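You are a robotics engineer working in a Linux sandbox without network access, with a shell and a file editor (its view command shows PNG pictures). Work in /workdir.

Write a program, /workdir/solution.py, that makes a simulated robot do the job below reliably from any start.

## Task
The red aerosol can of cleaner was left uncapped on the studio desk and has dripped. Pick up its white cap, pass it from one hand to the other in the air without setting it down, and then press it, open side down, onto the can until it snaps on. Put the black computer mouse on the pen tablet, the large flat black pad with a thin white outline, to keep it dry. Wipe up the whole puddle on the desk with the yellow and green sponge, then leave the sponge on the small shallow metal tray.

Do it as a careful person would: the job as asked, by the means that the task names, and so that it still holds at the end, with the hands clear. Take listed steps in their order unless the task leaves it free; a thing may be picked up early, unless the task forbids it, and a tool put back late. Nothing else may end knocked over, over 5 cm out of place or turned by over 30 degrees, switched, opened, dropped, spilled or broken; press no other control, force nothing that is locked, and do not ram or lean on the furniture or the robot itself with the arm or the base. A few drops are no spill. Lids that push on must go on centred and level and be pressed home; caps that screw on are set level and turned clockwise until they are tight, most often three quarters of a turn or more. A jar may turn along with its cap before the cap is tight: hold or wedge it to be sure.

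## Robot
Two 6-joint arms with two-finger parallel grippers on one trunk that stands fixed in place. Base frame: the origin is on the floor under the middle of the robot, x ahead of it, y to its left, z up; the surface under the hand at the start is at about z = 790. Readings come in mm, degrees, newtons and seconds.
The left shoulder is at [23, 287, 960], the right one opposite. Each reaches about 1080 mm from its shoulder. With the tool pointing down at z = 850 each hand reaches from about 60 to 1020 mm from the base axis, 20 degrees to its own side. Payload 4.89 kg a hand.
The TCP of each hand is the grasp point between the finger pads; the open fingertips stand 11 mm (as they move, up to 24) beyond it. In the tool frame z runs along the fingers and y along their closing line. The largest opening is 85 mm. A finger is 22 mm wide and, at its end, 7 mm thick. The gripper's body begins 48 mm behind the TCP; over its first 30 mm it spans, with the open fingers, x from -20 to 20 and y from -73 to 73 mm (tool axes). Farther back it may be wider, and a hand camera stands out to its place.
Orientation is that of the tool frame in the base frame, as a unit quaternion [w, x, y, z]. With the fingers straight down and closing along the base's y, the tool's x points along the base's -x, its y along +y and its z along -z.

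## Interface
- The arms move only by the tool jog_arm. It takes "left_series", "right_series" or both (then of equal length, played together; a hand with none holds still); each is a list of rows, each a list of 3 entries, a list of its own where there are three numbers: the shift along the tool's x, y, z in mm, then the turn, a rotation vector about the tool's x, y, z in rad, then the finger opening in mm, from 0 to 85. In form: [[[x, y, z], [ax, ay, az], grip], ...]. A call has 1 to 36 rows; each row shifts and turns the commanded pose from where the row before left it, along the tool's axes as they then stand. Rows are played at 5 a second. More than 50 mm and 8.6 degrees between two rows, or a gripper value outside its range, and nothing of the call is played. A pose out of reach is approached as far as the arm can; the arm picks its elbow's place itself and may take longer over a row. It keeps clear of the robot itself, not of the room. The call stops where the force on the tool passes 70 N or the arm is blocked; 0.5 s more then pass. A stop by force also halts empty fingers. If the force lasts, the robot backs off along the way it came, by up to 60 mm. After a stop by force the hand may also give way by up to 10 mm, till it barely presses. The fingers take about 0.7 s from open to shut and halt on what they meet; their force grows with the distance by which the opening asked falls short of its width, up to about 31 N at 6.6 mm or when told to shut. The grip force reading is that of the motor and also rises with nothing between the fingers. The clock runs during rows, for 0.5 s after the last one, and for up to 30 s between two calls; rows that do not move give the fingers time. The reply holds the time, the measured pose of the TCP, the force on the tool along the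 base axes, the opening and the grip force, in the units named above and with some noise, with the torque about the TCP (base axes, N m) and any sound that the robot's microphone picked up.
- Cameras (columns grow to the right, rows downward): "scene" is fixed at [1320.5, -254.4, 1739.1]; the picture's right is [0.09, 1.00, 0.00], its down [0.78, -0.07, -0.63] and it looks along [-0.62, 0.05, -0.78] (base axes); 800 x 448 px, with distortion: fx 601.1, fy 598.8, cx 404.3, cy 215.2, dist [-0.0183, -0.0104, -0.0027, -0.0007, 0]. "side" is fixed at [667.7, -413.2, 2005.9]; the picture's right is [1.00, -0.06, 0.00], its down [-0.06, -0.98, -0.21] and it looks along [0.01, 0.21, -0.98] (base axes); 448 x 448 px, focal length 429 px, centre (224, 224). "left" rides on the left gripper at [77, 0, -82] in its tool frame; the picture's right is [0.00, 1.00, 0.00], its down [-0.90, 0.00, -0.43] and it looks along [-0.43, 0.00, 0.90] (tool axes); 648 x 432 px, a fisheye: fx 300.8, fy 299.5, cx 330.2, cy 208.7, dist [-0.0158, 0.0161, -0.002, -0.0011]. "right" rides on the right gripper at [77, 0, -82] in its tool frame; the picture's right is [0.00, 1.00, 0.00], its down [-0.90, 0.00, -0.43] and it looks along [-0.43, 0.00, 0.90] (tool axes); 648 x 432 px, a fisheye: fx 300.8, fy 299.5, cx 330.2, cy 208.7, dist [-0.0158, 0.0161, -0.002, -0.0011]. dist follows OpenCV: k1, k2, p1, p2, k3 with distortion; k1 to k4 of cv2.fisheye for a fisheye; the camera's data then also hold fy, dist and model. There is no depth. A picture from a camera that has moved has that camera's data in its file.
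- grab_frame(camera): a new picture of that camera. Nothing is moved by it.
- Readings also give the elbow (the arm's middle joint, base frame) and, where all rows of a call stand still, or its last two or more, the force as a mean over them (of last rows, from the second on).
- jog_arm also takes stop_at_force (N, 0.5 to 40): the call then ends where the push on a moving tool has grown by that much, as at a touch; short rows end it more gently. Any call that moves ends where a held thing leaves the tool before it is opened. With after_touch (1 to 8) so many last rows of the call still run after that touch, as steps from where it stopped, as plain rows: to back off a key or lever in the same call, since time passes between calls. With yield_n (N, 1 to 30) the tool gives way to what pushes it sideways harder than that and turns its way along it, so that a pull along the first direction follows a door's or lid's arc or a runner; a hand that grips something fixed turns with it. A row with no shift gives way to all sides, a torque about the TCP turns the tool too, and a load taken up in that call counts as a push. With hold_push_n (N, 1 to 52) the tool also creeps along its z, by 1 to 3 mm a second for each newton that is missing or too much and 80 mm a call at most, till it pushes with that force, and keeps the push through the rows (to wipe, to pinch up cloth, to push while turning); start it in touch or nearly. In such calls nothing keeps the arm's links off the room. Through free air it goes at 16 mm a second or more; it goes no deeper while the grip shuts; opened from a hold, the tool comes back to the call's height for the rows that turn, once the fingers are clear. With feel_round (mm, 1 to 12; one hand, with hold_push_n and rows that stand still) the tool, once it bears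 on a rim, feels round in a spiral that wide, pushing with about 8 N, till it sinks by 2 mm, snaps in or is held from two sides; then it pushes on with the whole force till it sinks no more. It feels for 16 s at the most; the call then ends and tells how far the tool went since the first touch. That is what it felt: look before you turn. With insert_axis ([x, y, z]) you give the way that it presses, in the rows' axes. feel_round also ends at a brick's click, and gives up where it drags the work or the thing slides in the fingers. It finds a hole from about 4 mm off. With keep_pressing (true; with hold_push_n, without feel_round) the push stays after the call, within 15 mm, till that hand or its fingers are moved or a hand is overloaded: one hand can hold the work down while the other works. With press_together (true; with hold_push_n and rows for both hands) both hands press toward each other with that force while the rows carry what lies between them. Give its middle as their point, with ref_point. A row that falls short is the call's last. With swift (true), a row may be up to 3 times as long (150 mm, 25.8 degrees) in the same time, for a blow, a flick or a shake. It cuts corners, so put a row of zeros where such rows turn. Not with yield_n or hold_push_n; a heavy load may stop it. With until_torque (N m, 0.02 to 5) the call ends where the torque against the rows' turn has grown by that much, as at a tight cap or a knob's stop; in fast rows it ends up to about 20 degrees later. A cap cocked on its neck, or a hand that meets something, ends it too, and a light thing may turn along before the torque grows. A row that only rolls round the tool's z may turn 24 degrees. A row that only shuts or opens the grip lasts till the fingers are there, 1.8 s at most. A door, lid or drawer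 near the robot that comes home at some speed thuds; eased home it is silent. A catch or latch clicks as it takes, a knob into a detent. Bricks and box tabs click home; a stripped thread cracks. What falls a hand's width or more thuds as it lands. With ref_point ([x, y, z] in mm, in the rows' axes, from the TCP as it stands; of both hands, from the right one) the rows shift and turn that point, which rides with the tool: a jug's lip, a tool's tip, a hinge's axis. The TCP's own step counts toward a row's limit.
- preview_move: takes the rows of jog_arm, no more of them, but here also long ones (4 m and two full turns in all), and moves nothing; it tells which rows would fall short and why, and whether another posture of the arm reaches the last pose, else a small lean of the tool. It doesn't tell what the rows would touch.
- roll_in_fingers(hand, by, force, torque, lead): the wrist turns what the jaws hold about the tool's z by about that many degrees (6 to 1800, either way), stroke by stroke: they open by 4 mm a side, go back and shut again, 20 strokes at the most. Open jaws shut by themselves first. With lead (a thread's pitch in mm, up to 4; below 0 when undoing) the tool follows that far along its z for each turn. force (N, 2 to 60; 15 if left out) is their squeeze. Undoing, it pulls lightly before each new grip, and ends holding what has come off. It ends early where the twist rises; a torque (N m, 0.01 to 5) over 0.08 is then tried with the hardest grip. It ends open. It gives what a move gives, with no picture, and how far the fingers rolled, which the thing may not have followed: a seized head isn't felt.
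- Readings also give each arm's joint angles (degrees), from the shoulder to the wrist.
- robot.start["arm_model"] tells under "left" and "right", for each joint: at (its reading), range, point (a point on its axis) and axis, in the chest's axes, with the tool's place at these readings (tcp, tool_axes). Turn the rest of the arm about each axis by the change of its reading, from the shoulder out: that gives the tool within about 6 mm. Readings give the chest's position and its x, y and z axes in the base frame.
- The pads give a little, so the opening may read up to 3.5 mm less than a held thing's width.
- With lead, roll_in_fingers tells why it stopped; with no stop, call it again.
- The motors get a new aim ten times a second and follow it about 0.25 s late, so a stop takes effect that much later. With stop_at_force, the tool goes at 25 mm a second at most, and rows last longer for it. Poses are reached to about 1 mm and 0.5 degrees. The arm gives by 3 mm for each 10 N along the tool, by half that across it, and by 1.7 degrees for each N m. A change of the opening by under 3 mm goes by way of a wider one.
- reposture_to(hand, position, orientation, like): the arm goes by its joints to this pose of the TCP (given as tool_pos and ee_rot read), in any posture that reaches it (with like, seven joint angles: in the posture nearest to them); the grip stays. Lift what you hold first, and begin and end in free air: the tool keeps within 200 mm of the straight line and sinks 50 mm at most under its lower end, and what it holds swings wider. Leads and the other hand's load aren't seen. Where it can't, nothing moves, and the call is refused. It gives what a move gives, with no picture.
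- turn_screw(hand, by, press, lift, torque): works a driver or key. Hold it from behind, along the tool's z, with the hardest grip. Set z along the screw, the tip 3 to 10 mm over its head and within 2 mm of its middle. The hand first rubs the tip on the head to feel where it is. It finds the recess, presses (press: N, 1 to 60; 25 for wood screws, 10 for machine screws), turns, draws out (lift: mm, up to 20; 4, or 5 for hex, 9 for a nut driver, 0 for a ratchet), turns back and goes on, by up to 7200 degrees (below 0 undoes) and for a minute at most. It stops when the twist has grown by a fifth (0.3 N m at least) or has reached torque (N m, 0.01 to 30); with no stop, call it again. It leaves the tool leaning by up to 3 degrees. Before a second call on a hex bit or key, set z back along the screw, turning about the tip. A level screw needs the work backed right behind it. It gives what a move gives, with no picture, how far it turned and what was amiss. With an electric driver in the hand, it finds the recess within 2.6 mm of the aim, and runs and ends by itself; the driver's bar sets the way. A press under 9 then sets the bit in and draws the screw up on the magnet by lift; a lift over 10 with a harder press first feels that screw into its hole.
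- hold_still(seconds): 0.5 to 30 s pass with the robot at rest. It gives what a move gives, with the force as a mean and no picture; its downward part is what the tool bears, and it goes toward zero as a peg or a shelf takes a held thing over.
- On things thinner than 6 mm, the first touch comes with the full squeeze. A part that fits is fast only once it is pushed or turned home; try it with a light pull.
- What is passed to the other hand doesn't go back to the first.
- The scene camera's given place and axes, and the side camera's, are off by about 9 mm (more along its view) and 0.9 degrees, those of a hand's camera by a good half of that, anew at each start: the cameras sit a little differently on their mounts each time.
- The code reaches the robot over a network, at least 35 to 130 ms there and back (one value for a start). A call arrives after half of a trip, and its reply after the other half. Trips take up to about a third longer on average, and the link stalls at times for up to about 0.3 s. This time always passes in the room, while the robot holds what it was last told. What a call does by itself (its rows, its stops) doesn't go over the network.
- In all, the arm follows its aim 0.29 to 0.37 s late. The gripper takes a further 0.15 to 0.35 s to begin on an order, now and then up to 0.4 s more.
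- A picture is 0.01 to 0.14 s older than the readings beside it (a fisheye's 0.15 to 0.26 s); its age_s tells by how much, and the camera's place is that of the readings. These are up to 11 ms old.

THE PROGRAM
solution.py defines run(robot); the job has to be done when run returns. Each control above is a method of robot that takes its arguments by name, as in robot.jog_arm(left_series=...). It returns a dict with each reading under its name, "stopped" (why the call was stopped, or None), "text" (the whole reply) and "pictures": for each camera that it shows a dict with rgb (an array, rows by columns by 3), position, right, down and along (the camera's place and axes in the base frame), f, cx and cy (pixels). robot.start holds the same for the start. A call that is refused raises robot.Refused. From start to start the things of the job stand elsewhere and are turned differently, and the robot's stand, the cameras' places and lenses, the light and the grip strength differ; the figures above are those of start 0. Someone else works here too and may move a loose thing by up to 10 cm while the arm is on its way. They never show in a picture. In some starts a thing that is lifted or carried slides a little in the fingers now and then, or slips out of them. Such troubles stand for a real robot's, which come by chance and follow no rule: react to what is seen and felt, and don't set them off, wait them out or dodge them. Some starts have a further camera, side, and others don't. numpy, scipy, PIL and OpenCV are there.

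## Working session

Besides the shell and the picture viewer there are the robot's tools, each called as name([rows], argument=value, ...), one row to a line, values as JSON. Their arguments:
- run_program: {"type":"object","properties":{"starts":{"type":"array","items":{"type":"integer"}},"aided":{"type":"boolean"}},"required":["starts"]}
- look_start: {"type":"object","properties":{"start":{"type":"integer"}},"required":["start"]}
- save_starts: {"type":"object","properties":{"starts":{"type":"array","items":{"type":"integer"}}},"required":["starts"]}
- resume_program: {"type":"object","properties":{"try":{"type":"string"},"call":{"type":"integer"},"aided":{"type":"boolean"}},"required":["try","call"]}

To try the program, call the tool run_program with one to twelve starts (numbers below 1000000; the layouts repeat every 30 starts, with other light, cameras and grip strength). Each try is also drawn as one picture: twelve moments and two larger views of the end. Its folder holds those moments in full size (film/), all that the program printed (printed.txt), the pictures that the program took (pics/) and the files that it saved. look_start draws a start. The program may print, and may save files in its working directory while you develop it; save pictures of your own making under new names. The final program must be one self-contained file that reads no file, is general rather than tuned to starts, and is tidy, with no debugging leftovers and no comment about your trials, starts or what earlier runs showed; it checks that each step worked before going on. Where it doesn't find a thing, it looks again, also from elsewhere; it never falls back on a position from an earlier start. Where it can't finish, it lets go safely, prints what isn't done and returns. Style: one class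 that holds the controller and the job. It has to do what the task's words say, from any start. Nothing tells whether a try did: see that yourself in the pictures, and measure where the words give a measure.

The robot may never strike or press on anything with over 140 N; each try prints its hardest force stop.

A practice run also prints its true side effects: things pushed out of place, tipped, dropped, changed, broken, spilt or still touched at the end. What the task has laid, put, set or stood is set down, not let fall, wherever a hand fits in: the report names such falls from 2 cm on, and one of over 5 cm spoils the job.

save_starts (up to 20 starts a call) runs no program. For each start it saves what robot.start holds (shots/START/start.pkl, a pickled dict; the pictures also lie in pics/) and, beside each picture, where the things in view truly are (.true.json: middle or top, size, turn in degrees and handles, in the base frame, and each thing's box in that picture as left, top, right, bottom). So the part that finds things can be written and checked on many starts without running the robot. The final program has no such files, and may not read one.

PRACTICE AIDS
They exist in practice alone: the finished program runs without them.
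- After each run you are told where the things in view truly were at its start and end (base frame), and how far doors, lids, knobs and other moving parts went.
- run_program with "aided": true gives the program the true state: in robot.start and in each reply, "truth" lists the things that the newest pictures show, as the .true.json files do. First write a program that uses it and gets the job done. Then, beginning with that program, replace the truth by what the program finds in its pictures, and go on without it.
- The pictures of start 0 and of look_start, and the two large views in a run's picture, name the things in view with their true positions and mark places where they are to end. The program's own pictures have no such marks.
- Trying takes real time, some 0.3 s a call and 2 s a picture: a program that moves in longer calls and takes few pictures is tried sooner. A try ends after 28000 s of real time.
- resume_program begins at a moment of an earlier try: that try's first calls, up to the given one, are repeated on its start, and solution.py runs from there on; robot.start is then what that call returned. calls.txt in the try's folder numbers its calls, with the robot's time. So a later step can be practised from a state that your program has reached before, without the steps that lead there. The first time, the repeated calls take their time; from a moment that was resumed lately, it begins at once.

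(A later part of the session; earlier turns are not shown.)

run_program(starts=[35,50,55,59,31,30,32,33,36,46], aided=true)

```text
start 35: the program ran to its end; ended at 524 s after 184 calls; force stops 0; side effects: mouse tipped; picture: runs/015_start35/film.png
truly, at the start (base frame, mm): lid middle [630.0, -80.0, 816.0], turned -90.0 degrees; oven cleaner can middle [732.0, -87.0, 887.0], turned -82.0 degrees; computer mouse middle [651.0, 238.0, 811.0], turned -84.0 degrees; pen tablet middle [790.0, -390.0, 794.0], turned -87.0 degrees; bench sponge middle [801.0, 92.0, 806.0]; parts tray middle [612.0, -363.0, 797.0], turned -105.0 degrees; stage piano d sharp five key middle [527.0, 146.0, 736.0], turned to -0.0 degrees (shut 0.0, open 3.0); stage piano f sharp five key middle [527.0, 104.0, 736.0], turned to -0.0 degrees (shut 0.0, open 3.0); stage piano c sharp five key middle [527.0, 174.0, 736.0], turned to -0.0 degrees (shut 0.0, open 3.0); stage piano g sharp five key middle [527.0, 77.0, 736.0], turned to -0.0 degrees (shut 0.0, open 3.0); stage piano a sharp five key middle [527.0, 51.0, 736.0], turned to -0.0 degrees (shut 0.0, open 3.0); stage piano a sharp four key middle [527.0, 216.0, 736.0], turned to -0.0 degrees (shut 0.0, open 3.0); stage piano e five key middle [491.0, 134.0, 728.0], turned to -0.0 degrees (shut 0.0, open 3.0); stage piano f five key middle [490.0, 115.0, 728.0], turned to -0.0 degrees (shut 0.0, open 3.0); stage piano d five key middle [492.0, 160.0, 728.0], turned to -0.0 degrees (shut 0.0, open 3.0); stage piano g five key middle [489.0, 90.0, 728.0], turned to -0.0 degrees (shut 0.0, open 3.0)
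truly, at the end (base frame, mm): lid middle [746.0, -109.0, 980.0], turned -96.0 degrees; oven cleaner can middle [746.0, -109.0, 887.0], turned -69.0 degrees; computer mouse middle [798.0, -394.0, 819.0], turned -24.0 degrees; pen tablet middle [790.0, -390.0, 794.0], turned -87.0 degrees; bench sponge middle [611.0, -355.0, 820.0]; parts tray middle [609.0, -357.0, 797.0], turned -106.0 degrees; stage piano f sharp three key middle [527.0, 434.0, 736.0], turned to -0.0 degrees (shut 0.0, open 3.0); stage piano g sharp three key middle [527.0, 408.0, 736.0], turned to -0.0 degrees (shut 0.0, open 3.0); stage piano g three key middle [490.0, 420.0, 728.0], turned to -0.0 degrees (shut 0.0, open 3.0); stage piano f three key middle [490.0, 446.0, 728.0], turned to -0.0 degrees (shut 0.0, open 3.0); stage piano a sharp three key middle [527.0, 381.0, 736.0], turned to -0.0 degrees (shut 0.0, open 3.0); stage piano d sharp three key middle [527.0, 476.0, 736.0], turned to -0.0 degrees (shut 0.0, open 3.0); stage piano a three key middle [490.0, 395.0, 728.0], turned to -0.0 degrees (shut 0.0, open 3.0); stage piano e three key middle [491.0, 465.0, 728.0], turned to -0.0 degrees (shut 0.0, open 3.0); stage piano b three key middle [490.0, 370.0, 728.0], turned to -0.0 degrees (shut 0.0, open 3.0); stage piano d three key middle [492.0, 490.0, 728.0], turned to -0.0 degrees (shut 0.0, open 3.0)
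truly, parts that move: stage piano d sharp five key turns from 0 (shut) to 3 (open) degrees: -0 at the start, -0 to -0 on the way, -0 at the end; stage piano f sharp five key turns from 0 (shut) to 3 (open) degrees: -0 at the start, -0 to -0 on the way, -0 at the end; stage piano c sharp five key turns from 0 (shut) to 3 (open) degrees: -0 at the start, -0 to -0 on the way, -0 at the end; stage piano g sharp five key turns from 0 (shut) to 3 (open) degrees: -0 at the start, -0 to -0 on the way, -0 at the end; stage piano a sharp five key turns from 0 (shut) to 3 (open) degrees: -0 at the start, -0 to -0 on the way, -0 at the end; stage piano a sharp four key turns from 0 (shut) to 3 (open) degrees: -0 at the start, -0 to -0 on the way, -0 at the end; stage piano e five key turns from 0 (shut) to 3 (open) degrees: -0 at the start, -0 to -0 on the way, -0 at the end; stage piano f five key turns from 0 (shut) to 3 (open) degrees: -0 at the start, -0 to -0 on the way, -0 at the end
The job is done.

start 50: the program ran to its end; ended at 346 s after 125 calls; force stops 0; side effects: none; picture: runs/015_start50/film.png
truly, at the start (base frame, mm): lid middle [630.0, -130.0, 816.0], turned -90.0 degrees; oven cleaner can middle [760.0, -104.0, 887.0], turned 65.0 degrees; computer mouse middle [751.0, 198.0, 811.0], turned 109.0 degrees; pen tablet middle [700.0, -612.0, 794.0], turned -99.0 degrees; bench sponge middle [790.0, 41.0, 806.0]; parts tray middle [708.0, -257.0, 797.0], turned -93.0 degrees
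truly, at the end (base frame, mm): lid middle [759.0, -104.0, 980.0], turned -89.0 degrees; oven cleaner can middle [759.0, -104.0, 887.0], turned 65.0 degrees; computer mouse middle [710.0, -614.0, 819.0], turned 124.0 degrees; pen tablet middle [700.0, -612.0, 794.0], turned -99.0 degrees; bench sponge middle [708.0, -258.0, 820.0]; parts tray middle [708.0, -257.0, 797.0], turned -93.0 degrees; stage piano d sharp three key middle [527.0, 426.0, 736.0], turned to -0.0 degrees (shut 0.0, open 3.0); stage piano c sharp three key middle [527.0, 454.0, 736.0], turned to -0.0 degrees (shut 0.0, open 3.0); stage piano d three key middle [492.0, 440.0, 728.0], turned to -0.0 degrees (shut 0.0, open 3.0); stage piano e three key middle [491.0, 415.0, 728.0], turned to -0.0 degrees (shut 0.0, open 3.0); stage piano f sharp three key middle [527.0, 384.0, 736.0], turned to -0.0 degrees (shut 0.0, open 3.0); wrist rest middle [665.0, 530.0, 798.0], turned -89.0 degrees; stage piano f three key middle [490.0, 396.0, 728.0], turned to -0.0 degrees (shut 0.0, open 3.0); stage piano c three key middle [491.0, 466.0, 728.0], turned to -0.0 degrees (shut 0.0, open 3.0); stage piano a sharp two key middle [527.0, 497.0, 736.0], turned to -0.0 degrees (shut 0.0, open 3.0); stage piano b two key middle [490.0, 485.0, 728.0], turned to -0.0 degrees (shut 0.0, open 3.0)
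truly, parts that move: stage piano d sharp seven key turns from 0 (shut) to 3 (open) degrees: -0 at the start, -0 to -0 on the way, -0 at the end; stage piano f sharp seven key turns from 0 (shut) to 3 (open) degrees: -0 at the start, -0 to -0 on the way, -0 at the end; stage piano c sharp seven key turns from 0 (shut) to 3 (open) degrees: -0 at the start, -0 to -0 on the way, -0 at the end; stage piano g sharp seven key turns from 0 (shut) to 3 (open) degrees: -0 at the start, -0 to -0 on the way, -0 at the end; stage piano a sharp seven key turns from 0 (shut) to 3 (open) degrees: -0 at the start, -0 to -0 on the way, -0 at the end; stage piano a sharp six key turns from 0 (shut) to 3 (open) degrees: -0 at the start, -0 to -0 on the way, -0 at the end; workstation b six key turns from 0 (shut) to 3 (open) degrees: -0 at the start, -0 to -0 on the way, -0 at the end; stage piano g sharp six key turns from 0 (shut) to 3 (open) degrees: -0 at the start, -0 to -0 on the way, -0 at the end
The job is done.

start 55: the program ran to its end; ended at 326 s after 109 calls; force stops 0; side effects: none; picture: runs/015_start55/film.png
truly, at the start (base frame, mm): lid middle [530.0, -80.0, 816.0], turned -90.0 degrees; oven cleaner can middle [623.0, -84.0, 887.0], turned 117.0 degrees; computer mouse middle [565.0, 223.0, 811.0], turned -114.0 degrees; pen tablet middle [690.0, -390.0, 794.0], turned -87.0 degrees; bench sponge middle [689.0, 85.0, 806.0]; parts tray middle [493.0, -184.0, 797.0], turned -103.0 degrees; workstation g five key middle [827.0, 130.0, 854.0], turned to -0.0 degrees (shut 0.0, open 3.0); workstation f five key middle [828.0, 155.0, 854.0], turned to -0.0 degrees (shut 0.0, open 3.0); workstation a five key middle [827.0, 105.0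, 854.0], turned to -0.0 degrees (shut 0.0, open 3.0); workstation e five key middle [829.0, 174.0, 854.0], turned to -0.0 degrees (shut 0.0, open 3.0); workstation b five key middle [828.0, 80.0, 854.0], turned to -0.0 degrees (shut 0.0, open 3.0); workstation d five key middle [829.0, 200.0, 854.0], turned to -0.0 degrees (shut 0.0, open 3.0); workstation c six key middle [829.0, 61.0, 854.0], turned to -0.0 degrees (shut 0.0, open 3.0); workstation c five key middle [829.0, 226.0, 854.0], turned to -0.0 degrees (shut 0.0, open 3.0); stage piano f sharp seven key middle [427.0, -227.0, 736.0], turned to -0.0 degrees (shut 0.0, open 3.0); stage piano g sharp seven key middle [427.0, -253.0, 736.0], turned to -0.0 degrees (shut 0.0, open 3.0)
truly, at the end (base frame, mm): lid middle [621.0, -83.0, 980.0], turned -97.0 degrees; oven cleaner can middle [621.0, -83.0, 887.0], turned 117.0 degrees; computer mouse middle [701.0, -390.0, 819.0], turned -119.0 degrees; pen tablet middle [690.0, -390.0, 794.0], turned -87.0 degrees; bench sponge middle [493.0, -184.0, 820.0]; parts tray middle [493.0, -184.0, 797.0], turned -103.0 degrees; wrist rest middle [565.0, 580.0, 798.0], turned -89.0 degrees; stage piano f sharp three key middle [427.0, 434.0, 736.0], turned to -0.0 degrees (shut 0.0, open 3.0); stage piano g sharp three key middle [427.0, 408.0, 736.0], turned to -0.0 degrees (shut 0.0, open 3.0); stage piano d sharp three key middle [427.0, 476.0, 736.0], turned to -0.0 degrees (shut 0.0, open 3.0); stage piano a sharp three key middle [427.0, 381.0, 736.0], turned to -0.0 degrees (shut 0.0, open 3.0); stage piano c sharp three key middle [427.0, 504.0, 736.0], turned to -0.0 degrees (shut 0.0, open 3.0); stage piano c sharp four key middle [427.0, 339.0, 736.0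], turned to -0.0 degrees (shut 0.0, open 3.0); stage piano g three key middle [390.0, 420.0, 728.0], turned to -0.0 degrees (shut 0.0, open 3.0); stage piano f three key middle [390.0, 446.0, 728.0], turned to -0.0 degrees (shut 0.0, open 3.0); stage piano e three key middle [391.0, 465.0, 728.0], turned to -0.0 degrees (shut 0.0, open 3.0)
truly, parts that move: workstation g five key turns from 0 (shut) to 3 (open) degrees: -0 at the start, -0 to -0 on the way, -0 at the end; workstation f five key turns from 0 (shut) to 3 (open) degrees: -0 at the start, -0 to -0 on the way, -0 at the end; workstation a five key turns from 0 (shut) to 3 (open) degrees: -0 at the start, -0 to -0 on the way, -0 at the end; workstation e five key turns from 0 (shut) to 3 (open) degrees: -0 at the start, -0 to -0 on the way, -0 at the end; workstation b five key turns from 0 (shut) to 3 (open) degrees: -0 at the start, -0 to -0 on the way, -0 at the end; workstation d five key turns from 0 (shut) to 3 (open) degrees: -0 at the start, -0 to -0 on the way, -0 at the end; workstation c six key turns from 0 (shut) to 3 (open) degrees: -0 at the start, -0 to -0 on the way, -0 at the end; workstation c five key turns from 0 (shut) to 3 (open) degrees: -0 at the start, -0 to -0 on the way, -0 at the end
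The job is done.

start 59: the program ran to its end; ended at 425 s after 160 calls; force stops 0; side effects: none; picture: runs/015_start59/film.png
truly, at the start (base frame, mm): lid middle [580.0, -80.0, 816.0], turned -90.0 degrees; oven cleaner can middle [688.0, -83.0, 887.0], turned 132.0 degrees; computer mouse middle [729.0, 207.0, 811.0], turned 93.0 degrees; pen tablet middle [664.0, -596.0, 794.0], turned 78.0 degrees; bench sponge middle [737.0, 29.0, 806.0]; parts tray middle [769.0, -239.0, 797.0], turned -41.0 degrees; clip launcher track six pan knob middle [904.0, -382.0, 839.0], turned to 135.0 degrees (shut 0.0, open 270.0); clip launcher tap button middle [903.0, -452.0, 833.0], slid to -0.0 (shut 0.0, open 2.0); clip launcher track five pan knob middle [902.0, -350.0, 839.0], turned to 135.0 degrees (shut 0.0, open 270.0); clip launcher track four pan knob middle [901.0, -318.0, 839.0], turned to 135.0 degrees (shut 0.0, open 270.0); clip launcher scene button middle [906.0, -512.0, 833.0], slid to -0.0 (shut 0.0, open 2.0); clip launcher track three pan knob middle [899.0, -286.0, 839.0], turned to 135.0 degrees (shut 0.0, open 270.0); clip launcher track two pan knob middle [897.0, -254.0, 839.0], turned to 135.0 degrees (shut 0.0, open 270.0); clip launcher stop all button middle [909.0, -572.0, 833.0], slid to -0.0 (shut 0.0, open 2.0); stage piano f sharp five key middle [477.0, 104.0, 736.0], turned to -0.0 degrees (shut 0.0, open 3.0); stage piano g sharp five key middle [477.0, 77.0, 736.0], turned to -0.0 degrees (shut 0.0, open 3.0)
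truly, at the end (base frame, mm): lid middle [686.0, -83.0, 980.0], turned -113.0 degrees; oven cleaner can middle [686.0, -83.0, 887.0], turned 132.0 degrees; computer mouse middle [655.0, -595.0, 819.0], turned 89.0 degrees; pen tablet middle [664.0, -596.0, 794.0], turned 78.0 degrees; bench sponge middle [769.0, -239.0, 820.0]; parts tray middle [769.0, -239.0, 797.0], turned -41.0 degrees; stage piano f sharp three key middle [477.0, 434.0, 736.0], turned to -0.0 degrees (shut 0.0, open 3.0); stage piano g sharp three key middle [477.0, 408.0, 736.0], turned to -0.0 degrees (shut 0.0, open 3.0); wrist rest middle [615.0, 580.0, 798.0], turned -89.0 degrees; stage piano d sharp three key middle [477.0, 476.0, 736.0], turned to -0.0 degrees (shut 0.0, open 3.0); stage piano a sharp three key middle [477.0, 381.0, 736.0], turned to -0.0 degrees (shut 0.0, open 3.0); stage piano g three key middle [440.0, 420.0, 728.0], turned to -0.0 degrees (shut 0.0, open 3.0); stage piano c sharp three key middle [477.0, 504.0, 736.0], turned to -0.0 degrees (shut 0.0, open 3.0); stage piano f three key middle [440.0, 446.0, 728.0], turned to -0.0 degrees (shut 0.0, open 3.0); stage piano e three key middle [441.0, 465.0, 728.0], turned to -0.0 degrees (shut 0.0, open 3.0); stage piano a three key middle [440.0, 395.0, 728.0], turned to -0.0 degrees (shut 0.0, open 3.0)
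truly, parts that move: clip launcher track six pan knob turns from 0 (shut) to 270 (open) degrees: 135 at the start, 135 to 135 on the way, 135 at the end; clip launcher tap button slides from 0 (shut) to 2 (open) mm: -0 at the start, -0 to -0 on the way, -0 at the end; clip launcher track five pan knob turns from 0 (shut) to 270 (open) degrees: 135 at the start, 135 to 135 on the way, 135 at the end; clip launcher track four pan knob turns from 0 (shut) to 270 (open) degrees: 135 at the start, 135 to 135 on the way, 135 at the end; clip launcher scene button slides from 0 (shut) to 2 (open) mm: -0 at the start, -0 to -0 on the way, -0 at the end; clip launcher track three pan knob turns from 0 (shut) to 270 (open) degrees: 135 at the start, 135 to 135 on the way, 135 at the end; clip launcher track two pan knob turns from 0 (shut) to 270 (open) degrees: 135 at the start, 135 to 135 on the way, 135 at the end; clip launcher stop all button slides from 0 (shut) to 2 (open) mm: -0 at the start, -0 to -0 on the way, -0 at the end
The job is done.

start 31: the program ran to its end; ended at 364 s after 130 calls; force stops 0; side effects: none; picture: runs/015_start31/film.png
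truly, at the start (base frame, mm): lid middle [630.0, -80.0, 816.0], turned -90.0 degrees; oven cleaner can middle [748.0, -89.0, 887.0], turned 5.0 degrees; computer mouse middle [777.0, 228.0, 811.0], turned -180.0 degrees; pen tablet middle [790.0, -390.0, 794.0], turned -87.0 degrees; bench sponge middle [783.0, 28.0, 806.0]; parts tray middle [612.0, -369.0, 797.0], turned 8.0 degrees; stage piano a sharp seven key middle [527.0, -279.0, 736.0], turned to -0.0 degrees (shut 0.0, open 3.0); stage piano g sharp seven key middle [527.0, -253.0, 736.0], turned to -0.0 degrees (shut 0.0, open 3.0); stage piano c sharp five key middle [527.0, 174.0, 736.0], turned to -0.0 degrees (shut 0.0, open 3.0); stage piano d sharp five key middle [527.0, 146.0, 736.0], turned to -0.0 degrees (shut 0.0, open 3.0); stage piano f sharp seven key middle [527.0, -227.0, 736.0], turned to -0.0 degrees (shut 0.0, open 3.0); stage piano a sharp four key middle [527.0, 216.0, 736.0], turned to -0.0 degrees (shut 0.0, open 3.0); stage piano c eight key middle [500.0, -312.0, 728.0], turned to -0.0 degrees (shut 0.0, open 3.0); stage piano g sharp four key middle [527.0, 243.0, 736.0], turned to -0.0 degrees (shut 0.0, open 3.0); stage piano f sharp five key middle [527.0, 104.0, 736.0], turned to -0.0 degrees (shut 0.0, open 3.0); stage piano b seven key middle [490.0, -291.0, 728.0], turned to -0.0 degrees (shut 0.0, open 3.0)
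truly, at the end (base frame, mm): lid middle [748.0, -89.0, 980.0], turned -100.0 degrees; oven cleaner can middle [748.0, -89.0, 887.0], turned 5.0 degrees; computer mouse middle [799.0, -390.0, 819.0], turned 119.0 degrees; pen tablet middle [790.0, -390.0, 794.0], turned -87.0 degrees; bench sponge middle [609.0, -370.0, 820.0]; parts tray middle [612.0, -369.0, 797.0], turned 8.0 degrees; stage piano f sharp three key middle [527.0, 434.0, 736.0], turned to -0.0 degrees (shut 0.0, open 3.0); stage piano g sharp three key middle [527.0, 408.0, 736.0], turned to -0.0 degrees (shut 0.0, open 3.0); stage piano g three key middle [490.0, 420.0, 728.0], turned to -0.0 degrees (shut 0.0, open 3.0); stage piano f three key middle [490.0, 446.0, 728.0], turned to -0.0 degrees (shut 0.0, open 3.0); stage piano a sharp three key middle [527.0, 381.0, 736.0], turned to -0.0 degrees (shut 0.0, open 3.0); stage piano d sharp three key middle [527.0, 476.0, 736.0], turned to -0.0 degrees (shut 0.0, open 3.0); stage piano a three key middle [490.0, 395.0, 728.0], turned to -0.0 degrees (shut 0.0, open 3.0); stage piano e three key middle [491.0, 465.0, 728.0], turned to -0.0 degrees (shut 0.0, open 3.0); stage piano b three key middle [490.0, 370.0, 728.0], turned to -0.0 degrees (shut 0.0, open 3.0); stage piano d three key middle [492.0, 490.0, 728.0], turned to -0.0 degrees (shut 0.0, open 3.0)
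truly, parts that move: stage piano a sharp seven key turns from 0 (shut) to 3 (open) degrees: -0 at the start, -0 to -0 on the way, -0 at the end; stage piano g sharp seven key turns from 0 (shut) to 3 (open) degrees: -0 at the start, -0 to -0 on the way, -0 at the end; stage piano c sharp five key turns from 0 (shut) to 3 (open) degrees: -0 at the start, -0 to -0 on the way, -0 at the end; stage piano d sharp five key turns from 0 (shut) to 3 (open) degrees: -0 at the start, -0 to -0 on the way, -0 at the end; stage piano f sharp seven key turns from 0 (shut) to 3 (open) degrees: -0 at the start, -0 to -0 on the way, -0 at the end; stage piano a sharp four key turns from 0 (shut) to 3 (open) degrees: -0 at the start, -0 to -0 on the way, -0 at the end; stage piano c eight key turns from 0 (shut) to 3 (open) degrees: -0 at the start, -0 to -0 on the way, -0 at the end; stage piano g sharp four key turns from 0 (shut) to 3 (open) degrees: -0 at the start, -0 to -0 on the way, -0 at the end
The job is done.

start 30: the program ran to its end; ended at 329 s after 120 calls; force stops 0; side effects: none; picture: runs/015_start30/film.png
truly, at the start (base frame, mm): lid middle [630.0, -130.0, 816.0], turned -90.0 degrees; oven cleaner can middle [773.0, -84.0, 887.0], turned -177.0 degrees; computer mouse middle [572.0, 170.0, 811.0], turned 3.0 degrees; pen tablet middle [790.0, -440.0, 794.0], turned -87.0 degrees; bench sponge middle [771.0, 183.0, 806.0]; parts tray middle [590.0, -433.0, 797.0], turned -71.0 degrees; stage piano c sharp five key middle [527.0, 124.0, 736.0], turned to -0.0 degrees (shut 0.0, open 3.0); stage piano d sharp five key middle [527.0, 96.0, 736.0], turned to -0.0 degrees (shut 0.0, open 3.0); stage piano a sharp four key middle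 [527.0, 166.0, 736.0], turned to -0.0 degrees (shut 0.0, open 3.0); stage piano d five key middle [492.0, 110.0, 728.0], turned to -0.0 degrees (shut 0.0, open 3.0); stage piano c five key middle [491.0, 136.0, 728.0], turned to -0.0 degrees (shut 0.0, open 3.0); stage piano b four key middle [490.0, 155.0, 728.0], turned to -0.0 degrees (shut 0.0, open 3.0); stage piano e five key middle [491.0, 84.0, 728.0], turned to -0.0 degrees (shut 0.0, open 3.0); stage piano f sharp five key middle [527.0, 54.0, 736.0], turned to -0.0 degrees (shut 0.0, open 3.0); stage piano g sharp four key middle [527.0, 193.0, 736.0], turned to -0.0 degrees (shut 0.0, open 3.0); stage piano f five key middle [490.0, 65.0, 728.0], turned to -0.0 degrees (shut 0.0, open 3.0)
truly, at the end (base frame, mm): lid middle [771.0, -83.0, 980.0], turned -93.0 degrees; oven cleaner can middle [771.0, -83.0, 887.0], turned -177.0 degrees; computer mouse middle [800.0, -440.0, 819.0], turned -60.0 degrees; pen tablet middle [790.0, -440.0, 794.0], turned -87.0 degrees; bench sponge middle [589.0, -431.0, 820.0]; parts tray middle [590.0, -433.0, 797.0], turned -71.0 degrees; stage piano d sharp three key middle [527.0, 426.0, 736.0], turned to -0.0 degrees (shut 0.0, open 3.0); stage piano c sharp three key middle [527.0, 454.0, 736.0], turned to -0.0 degrees (shut 0.0, open 3.0); stage piano d three key middle [492.0, 440.0, 728.0], turned to -0.0 degrees (shut 0.0, open 3.0); stage piano e three key middle [491.0, 415.0, 728.0], turned to -0.0 degrees (shut 0.0, open 3.0); stage piano f sharp three key middle [527.0, 384.0, 736.0], turned to -0.0 degrees (shut 0.0, open 3.0); wrist rest middle [665.0, 530.0, 798.0], turned -89.0 degrees; stage piano f three key middle [490.0, 396.0, 728.0], turned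 to -0.0 degrees (shut 0.0, open 3.0); stage piano c three key middle [491.0, 466.0, 728.0], turned to -0.0 degrees (shut 0.0, open 3.0); stage piano a sharp two key middle [527.0, 497.0, 736.0], turned to -0.0 degrees (shut 0.0, open 3.0); stage piano b two key middle [490.0, 485.0, 728.0], turned to -0.0 degrees (shut 0.0, open 3.0)
truly, parts that move: stage piano c sharp five key turns from 0 (shut) to 3 (open) degrees: -0 at the start, -0 to -0 on the way, -0 at the end; stage piano d sharp five key turns from 0 (shut) to 3 (open) degrees: -0 at the start, -0 to -0 on the way, -0 at the end; stage piano a sharp four key turns from 0 (shut) to 3 (open) degrees: -0 at the start, -0 to -0 on the way, -0 at the end; stage piano d five key turns from 0 (shut) to 3 (open) degrees: -0 at the start, -0 to -0 on the way, -0 at the end; stage piano c five key turns from 0 (shut) to 3 (open) degrees: -0 at the start, -0 to -0 on the way, -0 at the end; stage piano b four key turns from 0 (shut) to 3 (open) degrees: -0 at the start, -0 to -0 on the way, -0 at the end; stage piano e five key turns from 0 (shut) to 3 (open) degrees: -0 at the start, -0 to -0 on the way, -0 at the end; stage piano f sharp five key turns from 0 (shut) to 3 (open) degrees: -0 at the start, -0 to -0 on the way, -0 at the end
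The job is done.

start 32: the program ran to its end; ended at 378 s after 131 calls; force stops 0; side effects: none; picture: runs/015_start32/film.png
truly, at the start (base frame, mm): lid middle [530.0, -80.0, 816.0], turned -90.0 degrees; oven cleaner can middle [673.0, -48.0, 887.0], turned -159.0 degrees; computer mouse middle [611.0, 277.0, 811.0], turned 172.0 degrees; pen tablet middle [690.0, -390.0, 794.0], turned -87.0 degrees; bench sponge middle [675.0, 92.0, 806.0]; parts tray middle [490.0, -436.0, 797.0], turned -9.0 degrees; clip launcher track five pan knob middle [852.0, -350.0, 839.0], turned to 135.0 degrees (shut 0.0, open 270.0); clip launcher track four pan knob middle [851.0, -318.0, 839.0], turned to 135.0 degrees (shut 0.0, open 270.0); clip launcher track six pan knob middle [854.0, -382.0, 839.0], turned to 135.0 degrees (shut 0.0, open 270.0); clip launcher track three pan knob middle [849.0, -286.0, 839.0], turned to 135.0 degrees (shut 0.0, open 270.0); clip launcher track two pan knob middle [847.0, -254.0, 839.0], turned to 135.0 degrees (shut 0.0, open 270.0); clip launcher tap button middle [853.0, -452.0, 833.0], slid to -0.0 (shut 0.0, open 2.0); clip launcher track one pan knob middle [846.0, -222.0, 839.0], turned to 135.0 degrees (shut 0.0, open 270.0); clip launcher scene button middle [856.0, -512.0, 833.0], slid to -0.0 (shut 0.0, open 2.0); clip launcher track eight fader middle [929.0, -338.0, 837.0], slid to 0.0 (shut 0.0, open 60.0); clip launcher track seven fader middle [927.0, -298.0, 837.0], slid to 0.0 (shut 0.0, open 60.0)
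truly, at the end (base frame, mm): lid middle [671.0, -47.0, 980.0], turned -79.0 degrees; oven cleaner can middle [671.0, -47.0, 887.0], turned -159.0 degrees; computer mouse middle [703.0, -390.0, 819.0], turned 120.0 degrees; pen tablet middle [690.0, -390.0, 794.0], turned -87.0 degrees; bench sponge middle [491.0, -435.0, 820.0]; parts tray middle [490.0, -436.0, 797.0], turned -9.0 degrees; wrist rest middle [565.0, 580.0, 798.0], turned -89.0 degrees; stage piano f sharp three key middle [427.0, 434.0, 736.0], turned to -0.0 degrees (shut 0.0, open 3.0); stage piano g sharp three key middle [427.0, 408.0, 736.0], turned to -0.0 degrees (shut 0.0, open 3.0); stage piano d sharp three key middle [427.0, 476.0, 736.0], turned to -0.0 degrees (shut 0.0, open 3.0); stage piano a sharp three key middle [427.0, 381.0, 736.0], turned to -0.0 degrees (shut 0.0, open 3.0); stage piano c sharp three key middle [427.0, 504.0, 736.0], turned to -0.0 degrees (shut 0.0, open 3.0); stage piano c sharp four key middle [427.0, 339.0, 736.0], turned to -0.0 degrees (shut 0.0, open 3.0); stage piano g three key middle [390.0, 420.0, 728.0], turned to -0.0 degrees (shut 0.0, open 3.0); stage piano f three key middle [390.0, 446.0, 728.0], turned to -0.0 degrees (shut 0.0, open 3.0); stage piano e three key middle [391.0, 465.0, 728.0], turned to -0.0 degrees (shut 0.0, open 3.0)
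truly, parts that move: clip launcher track five pan knob turns from 0 (shut) to 270 (open) degrees: 135 at the start, 135 to 135 on the way, 135 at the end; clip launcher track four pan knob turns from 0 (shut) to 270 (open) degrees: 135 at the start, 135 to 135 on the way, 135 at the end; clip launcher track six pan knob turns from 0 (shut) to 270 (open) degrees: 135 at the start, 135 to 135 on the way, 135 at the end; clip launcher track three pan knob turns from 0 (shut) to 270 (open) degrees: 135 at the start, 135 to 135 on the way, 135 at the end; clip launcher track two pan knob turns from 0 (shut) to 270 (open) degrees: 135 at the start, 135 to 135 on the way, 135 at the end; clip launcher tap button slides from 0 (shut) to 2 (open) mm: -0 at the start, -0 to -0 on the way, -0 at the end; clip launcher track one pan knob turns from 0 (shut) to 270 (open) degrees: 135 at the start, 135 to 135 on the way, 135 at the end; clip launcher scene button slides from 0 (shut) to 2 (open) mm: -0 at the start, -0 to -0 on the way, -0 at the end
The job is done.

start 33: the program ran to its end; ended at 355 s after 121 calls; force stops 0; side effects: none; picture: runs/015_start33/film.png
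truly, at the start (base frame, mm): lid middle [680.0, -80.0, 816.0], turned -90.0 degrees; oven cleaner can middle [780.0, -83.0, 887.0], turned -129.0 degrees; computer mouse middle [653.0, 225.0, 811.0], turned 63.0 degrees; pen tablet middle [840.0, -390.0, 794.0], turned -87.0 degrees; bench sponge middle [820.0, 60.0, 806.0]; parts tray middle [606.0, -406.0, 797.0], turned -84.0 degrees; stage piano a sharp seven key middle [577.0, -279.0, 736.0], turned to -0.0 degrees (shut 0.0, open 3.0); stage piano c eight key middle [550.0, -312.0, 728.0], turned to -0.0 degrees (shut 0.0, open 3.0); stage piano b seven key middle [540.0, -291.0, 728.0], turned to -0.0 degrees (shut 0.0, open 3.0); stage piano g sharp seven key middle [577.0, -253.0, 736.0], turned to -0.0 degrees (shut 0.0, open 3.0); stage piano a seven key middle [539.0, -266.0, 728.0], turned to -0.0 degrees (shut 0.0, open 3.0); stage piano f sharp seven key middle [577.0, -227.0, 736.0], turned to -0.0 degrees (shut 0.0, open 3.0); stage piano g seven key middle [539.0, -240.0, 728.0], turned to -0.0 degrees (shut 0.0, open 3.0); stage piano c sharp five key middle [577.0, 174.0, 736.0], turned to -0.0 degrees (shut 0.0, open 3.0); stage piano d sharp five key middle [577.0, 146.0, 736.0], turned to -0.0 degrees (shut 0.0, open 3.0); stage piano a sharp four key middle [577.0, 216.0, 736.0], turned to -0.0 degrees (shut 0.0, open 3.0)
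truly, at the end (base frame, mm): lid middle [780.0, -83.0, 980.0], turned -101.0 degrees; oven cleaner can middle [780.0, -83.0, 887.0], turned -128.0 degrees; computer mouse middle [851.0, -389.0, 819.0], turned 61.0 degrees; pen tablet middle [840.0, -390.0, 794.0], turned -87.0 degrees; bench sponge middle [608.0, -405.0, 820.0]; parts tray middle [606.0, -406.0, 797.0], turned -84.0 degrees; stage piano g three key middle [540.0, 420.0, 728.0], turned to -0.0 degrees (shut 0.0, open 3.0); stage piano f three key middle [540.0, 446.0, 728.0], turned to -0.0 degrees (shut 0.0, open 3.0); stage piano a three key middle [540.0, 395.0, 728.0], turned to -0.0 degrees (shut 0.0, open 3.0); stage piano e three key middle [541.0, 465.0, 728.0], turned to -0.0 degrees (shut 0.0, open 3.0); stage piano f sharp three key middle [577.0, 434.0, 736.0], turned to -0.0 degrees (shut 0.0, open 3.0); stage piano g sharp three key middle [577.0, 408.0, 736.0], turned to -0.0 degrees (shut 0.0, open 3.0); stage piano b three key middle [540.0, 370.0, 728.0], turned to -0.0 degrees (shut 0.0, open 3.0); stage piano d three key middle [542.0, 490.0, 728.0], turned to -0.0 degrees (shut 0.0, open 3.0); stage piano a sharp three key middle [577.0, 381.0, 736.0], turned to -0.0 degrees (shut 0.0, open 3.0); stage piano d sharp three key middle [577.0, 476.0, 736.0], turned to -0.0 degrees (shut 0.0, open 3.0)
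truly, parts that move: stage piano a sharp seven key turns from 0 (shut) to 3 (open) degrees: -0 at the start, -0 to -0 on the way, -0 at the end; stage piano c eight key turns from 0 (shut) to 3 (open) degrees: -0 at the start, -0 to -0 on the way, -0 at the end; stage piano b seven key turns from 0 (shut) to 3 (open) degrees: -0 at the start, -0 to -0 on the way, -0 at the end; stage piano g sharp seven key turns from 0 (shut) to 3 (open) degrees: -0 at the start, -0 to -0 on the way, -0 at the end; stage piano a seven key turns from 0 (shut) to 3 (open) degrees: -0 at the start, -0 to -0 on the way, -0 at the end; stage piano f sharp seven key turns from 0 (shut) to 3 (open) degrees: -0 at the start, -0 to -0 on the way, -0 at the end; stage piano g seven key turns from 0 (shut) to 3 (open) degrees: -0 at the start, -0 to -0 on the way, -0 at the end; stage piano c sharp five key turns from 0 (shut) to 3 (open) degrees: -0 at the start, -0 to -0 on the way, -0 at the end
The job is done.

start 36: the program ran to its end; ended at 292 s after 103 calls; force stops 0; side effects: none; picture: runs/015_start36/film.png
truly, at the start (base frame, mm): lid middle [580.0, -80.0, 816.0], turned -90.0 degrees; oven cleaner can middle [716.0, -114.0, 887.0], turned 103.0 degrees; computer mouse middle [693.0, 261.0, 811.0], turned -100.0 degrees; pen tablet middle [740.0, -390.0, 794.0], turned -87.0 degrees; bench sponge middle [720.0, 32.0, 806.0]; parts tray middle [546.0, -305.0, 797.0], turned -45.0 degrees; stage piano c sharp five key middle [477.0, 174.0, 736.0], turned to -0.0 degrees (shut 0.0, open 3.0); stage piano d sharp five key middle [477.0, 146.0, 736.0], turned to -0.0 degrees (shut 0.0, open 3.0); stage piano a sharp seven key middle [477.0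, -279.0, 736.0], turned to -0.0 degrees (shut 0.0, open 3.0); stage piano g sharp seven key middle [477.0, -253.0, 736.0], turned to -0.0 degrees (shut 0.0, open 3.0); stage piano a sharp four key middle [477.0, 216.0, 736.0], turned to -0.0 degrees (shut 0.0, open 3.0); stage piano f sharp five key middle [477.0, 104.0, 736.0], turned to -0.0 degrees (shut 0.0, open 3.0); stage piano f sharp seven key middle [477.0, -226.0, 736.0], turned to -0.0 degrees (shut 0.0, open 3.0); stage piano g sharp four key middle [477.0, 243.0, 736.0], turned to -0.0 degrees (shut 0.0, open 3.0); stage piano g sharp five key middle [477.0, 78.0, 736.0], turned to -0.0 degrees (shut 0.0, open 3.0); stage piano c eight key middle [450.0, -312.0, 728.0], turned to -0.0 degrees (shut 0.0, open 3.0)
truly, at the end (base frame, mm): lid middle [714.0, -112.0, 980.0], turned -89.0 degrees; oven cleaner can middle [714.0, -112.0, 887.0], turned 103.0 degrees; computer mouse middle [751.0, -390.0, 819.0], turned -90.0 degrees; pen tablet middle [740.0, -390.0, 794.0], turned -87.0 degrees; bench sponge middle [546.0, -304.0, 820.0]; parts tray middle [546.0, -305.0, 797.0], turned -45.0 degrees; stage piano f sharp three key middle [477.0, 434.0, 736.0], turned to -0.0 degrees (shut 0.0, open 3.0); stage piano g sharp three key middle [477.0, 408.0, 736.0], turned to -0.0 degrees (shut 0.0, open 3.0); wrist rest middle [615.0, 580.0, 798.0], turned -89.0 degrees; stage piano d sharp three key middle [477.0, 477.0, 736.0], turned to -0.0 degrees (shut 0.0, open 3.0); stage piano a sharp three key middle [477.0, 381.0, 736.0], turned to -0.0 degrees (shut 0.0, open 3.0); stage piano c sharp three key middle [477.0, 504.0, 736.0], turned to -0.0 degrees (shut 0.0, open 3.0); stage piano g three key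 middle [439.0, 420.0, 728.0], turned to -0.0 degrees (shut 0.0, open 3.0); stage piano f three key middle [440.0, 446.0, 728.0], turned to -0.0 degrees (shut 0.0, open 3.0); stage piano e three key middle [441.0, 465.0, 728.0], turned to -0.0 degrees (shut 0.0, open 3.0); stage piano a three key middle [439.0, 395.0, 728.0], turned to -0.0 degrees (shut 0.0, open 3.0)
truly, parts that move: stage piano c sharp five key turns from 0 (shut) to 3 (open) degrees: -0 at the start, -0 to -0 on the way, -0 at the end; stage piano d sharp five key turns from 0 (shut) to 3 (open) degrees: -0 at the start, -0 to -0 on the way, -0 at the end; stage piano a sharp seven key turns from 0 (shut) to 3 (open) degrees: -0 at the start, -0 to -0 on the way, -0 at the end; stage piano g sharp seven key turns from 0 (shut) to 3 (open) degrees: -0 at the start, -0 to -0 on the way, -0 at the end; stage piano a sharp four key turns from 0 (shut) to 3 (open) degrees: -0 at the start, -0 to -0 on the way, -0 at the end; stage piano f sharp five key turns from 0 (shut) to 3 (open) degrees: -0 at the start, -0 to -0 on the way, -0 at the end; stage piano f sharp seven key turns from 0 (shut) to 3 (open) degrees: -0 at the start, -0 to -0 on the way, -0 at the end; stage piano g sharp four key turns from 0 (shut) to 3 (open) degrees: -0 at the start, -0 to -0 on the way, -0 at the end
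The job is done.

start 46: the program ran to its end; ended at 936 s after 395 calls; force stops 0; side effects: pen tablet was pushed out of place; picture: runs/015_start46/film.png
truly, at the start (base frame, mm): lid middle [630.0, -130.0, 816.0], turned -90.0 degrees; oven cleaner can middle [771.0, -99.0, 887.0], turned -95.0 degrees; computer mouse middle [633.0, 205.0, 811.0], turned -84.0 degrees; pen tablet middle [790.0, -440.0, 794.0], turned -87.0 degrees; bench sponge middle [779.0, 2.0, 806.0]; parts tray middle [565.0, -421.0, 797.0], turned -9.0 degrees; stage piano d sharp five key middle [527.0, 96.0, 736.0], turned to -0.0 degrees (shut 0.0, open 3.0); stage piano c sharp five key middle [527.0, 124.0, 736.0], turned to -0.0 degrees (shut 0.0, open 3.0); stage piano f sharp five key middle [527.0, 54.0, 736.0], turned to -0.0 degrees (shut 0.0, open 3.0); stage piano e five key middle [491.0, 84.0, 728.0], turned to -0.0 degrees (shut 0.0, open 3.0); stage piano d five key middle [492.0, 110.0, 728.0], turned to -0.0 degrees (shut 0.0, open 3.0); stage piano f five key middle [490.0, 65.0, 728.0], turned to -0.0 degrees (shut 0.0, open 3.0); stage piano g sharp five key middle [527.0, 27.0, 736.0], turned to -0.0 degrees (shut 0.0, open 3.0); stage piano c five key middle [491.0, 136.0, 728.0], turned to -0.0 degrees (shut 0.0, open 3.0); stage piano g five key middle [489.0, 40.0, 728.0], turned to -0.0 degrees (shut 0.0, open 3.0); stage piano a sharp four key middle [527.0, 166.0, 736.0], turned to -0.0 degrees (shut 0.0, open 3.0)
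truly, at the end (base frame, mm): lid middle [770.0, -97.0, 980.0], turned -95.0 degrees; oven cleaner can middle [770.0, -97.0, 887.0], turned -95.0 degrees; computer mouse middle [611.0, -161.0, 811.0], turned -120.0 degrees; pen tablet middle [862.0, -476.0, 794.0], turned -90.0 degrees; bench sponge middle [566.0, -421.0, 820.0]; parts tray middle [564.0, -421.0, 797.0], turned -9.0 degrees; stage piano d sharp three key middle [527.0, 426.0, 736.0], turned to -0.0 degrees (shut 0.0, open 3.0); stage piano c sharp three key middle [527.0, 454.0, 736.0], turned to -0.0 degrees (shut 0.0, open 3.0); stage piano d three key middle [492.0, 440.0, 728.0], turned to -0.0 degrees (shut 0.0, open 3.0); stage piano e three key middle [491.0, 415.0, 728.0], turned to -0.0 degrees (shut 0.0, open 3.0); stage piano f sharp three key middle [527.0, 384.0, 736.0], turned to -0.0 degrees (shut 0.0, open 3.0); wrist rest middle [665.0, 530.0, 798.0], turned -89.0 degrees; stage piano f three key middle [490.0, 396.0, 728.0], turned to -0.0 degrees (shut 0.0, open 3.0); stage piano c three key middle [491.0, 466.0, 728.0], turned to -0.0 degrees (shut 0.0, open 3.0); stage piano a sharp two key middle [527.0, 497.0, 736.0], turned to -0.0 degrees (shut 0.0, open 3.0); stage piano b two key middle [490.0, 485.0, 728.0], turned to -0.0 degrees (shut 0.0, open 3.0)
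truly, parts that move: stage piano d sharp five key turns from 0 (shut) to 3 (open) degrees: -0 at the start, -0 to -0 on the way, -0 at the end; stage piano c sharp five key turns from 0 (shut) to 3 (open) degrees: -0 at the start, -0 to -0 on the way, -0 at the end; stage piano f sharp five key turns from 0 (shut) to 3 (open) degrees: -0 at the start, -0 to -0 on the way, -0 at the end; stage piano e five key turns from 0 (shut) to 3 (open) degrees: -0 at the start, -0 to -0 on the way, -0 at the end; stage piano d five key turns from 0 (shut) to 3 (open) degrees: -0 at the start, -0 to -0 on the way, -0 at the end; stage piano f five key turns from 0 (shut) to 3 (open) degrees: -0 at the start, -0 to -0 on the way, -0 at the end; stage piano g sharp five key turns from 0 (shut) to 3 (open) degrees: -0 at the start, -0 to -0 on the way, -0 at the end; stage piano c five key turns from 0 (shut) to 3 (open) degrees: -0 at the start, -0 to -0 on the way, -0 at the end
Not done: mouse on the tablet
```

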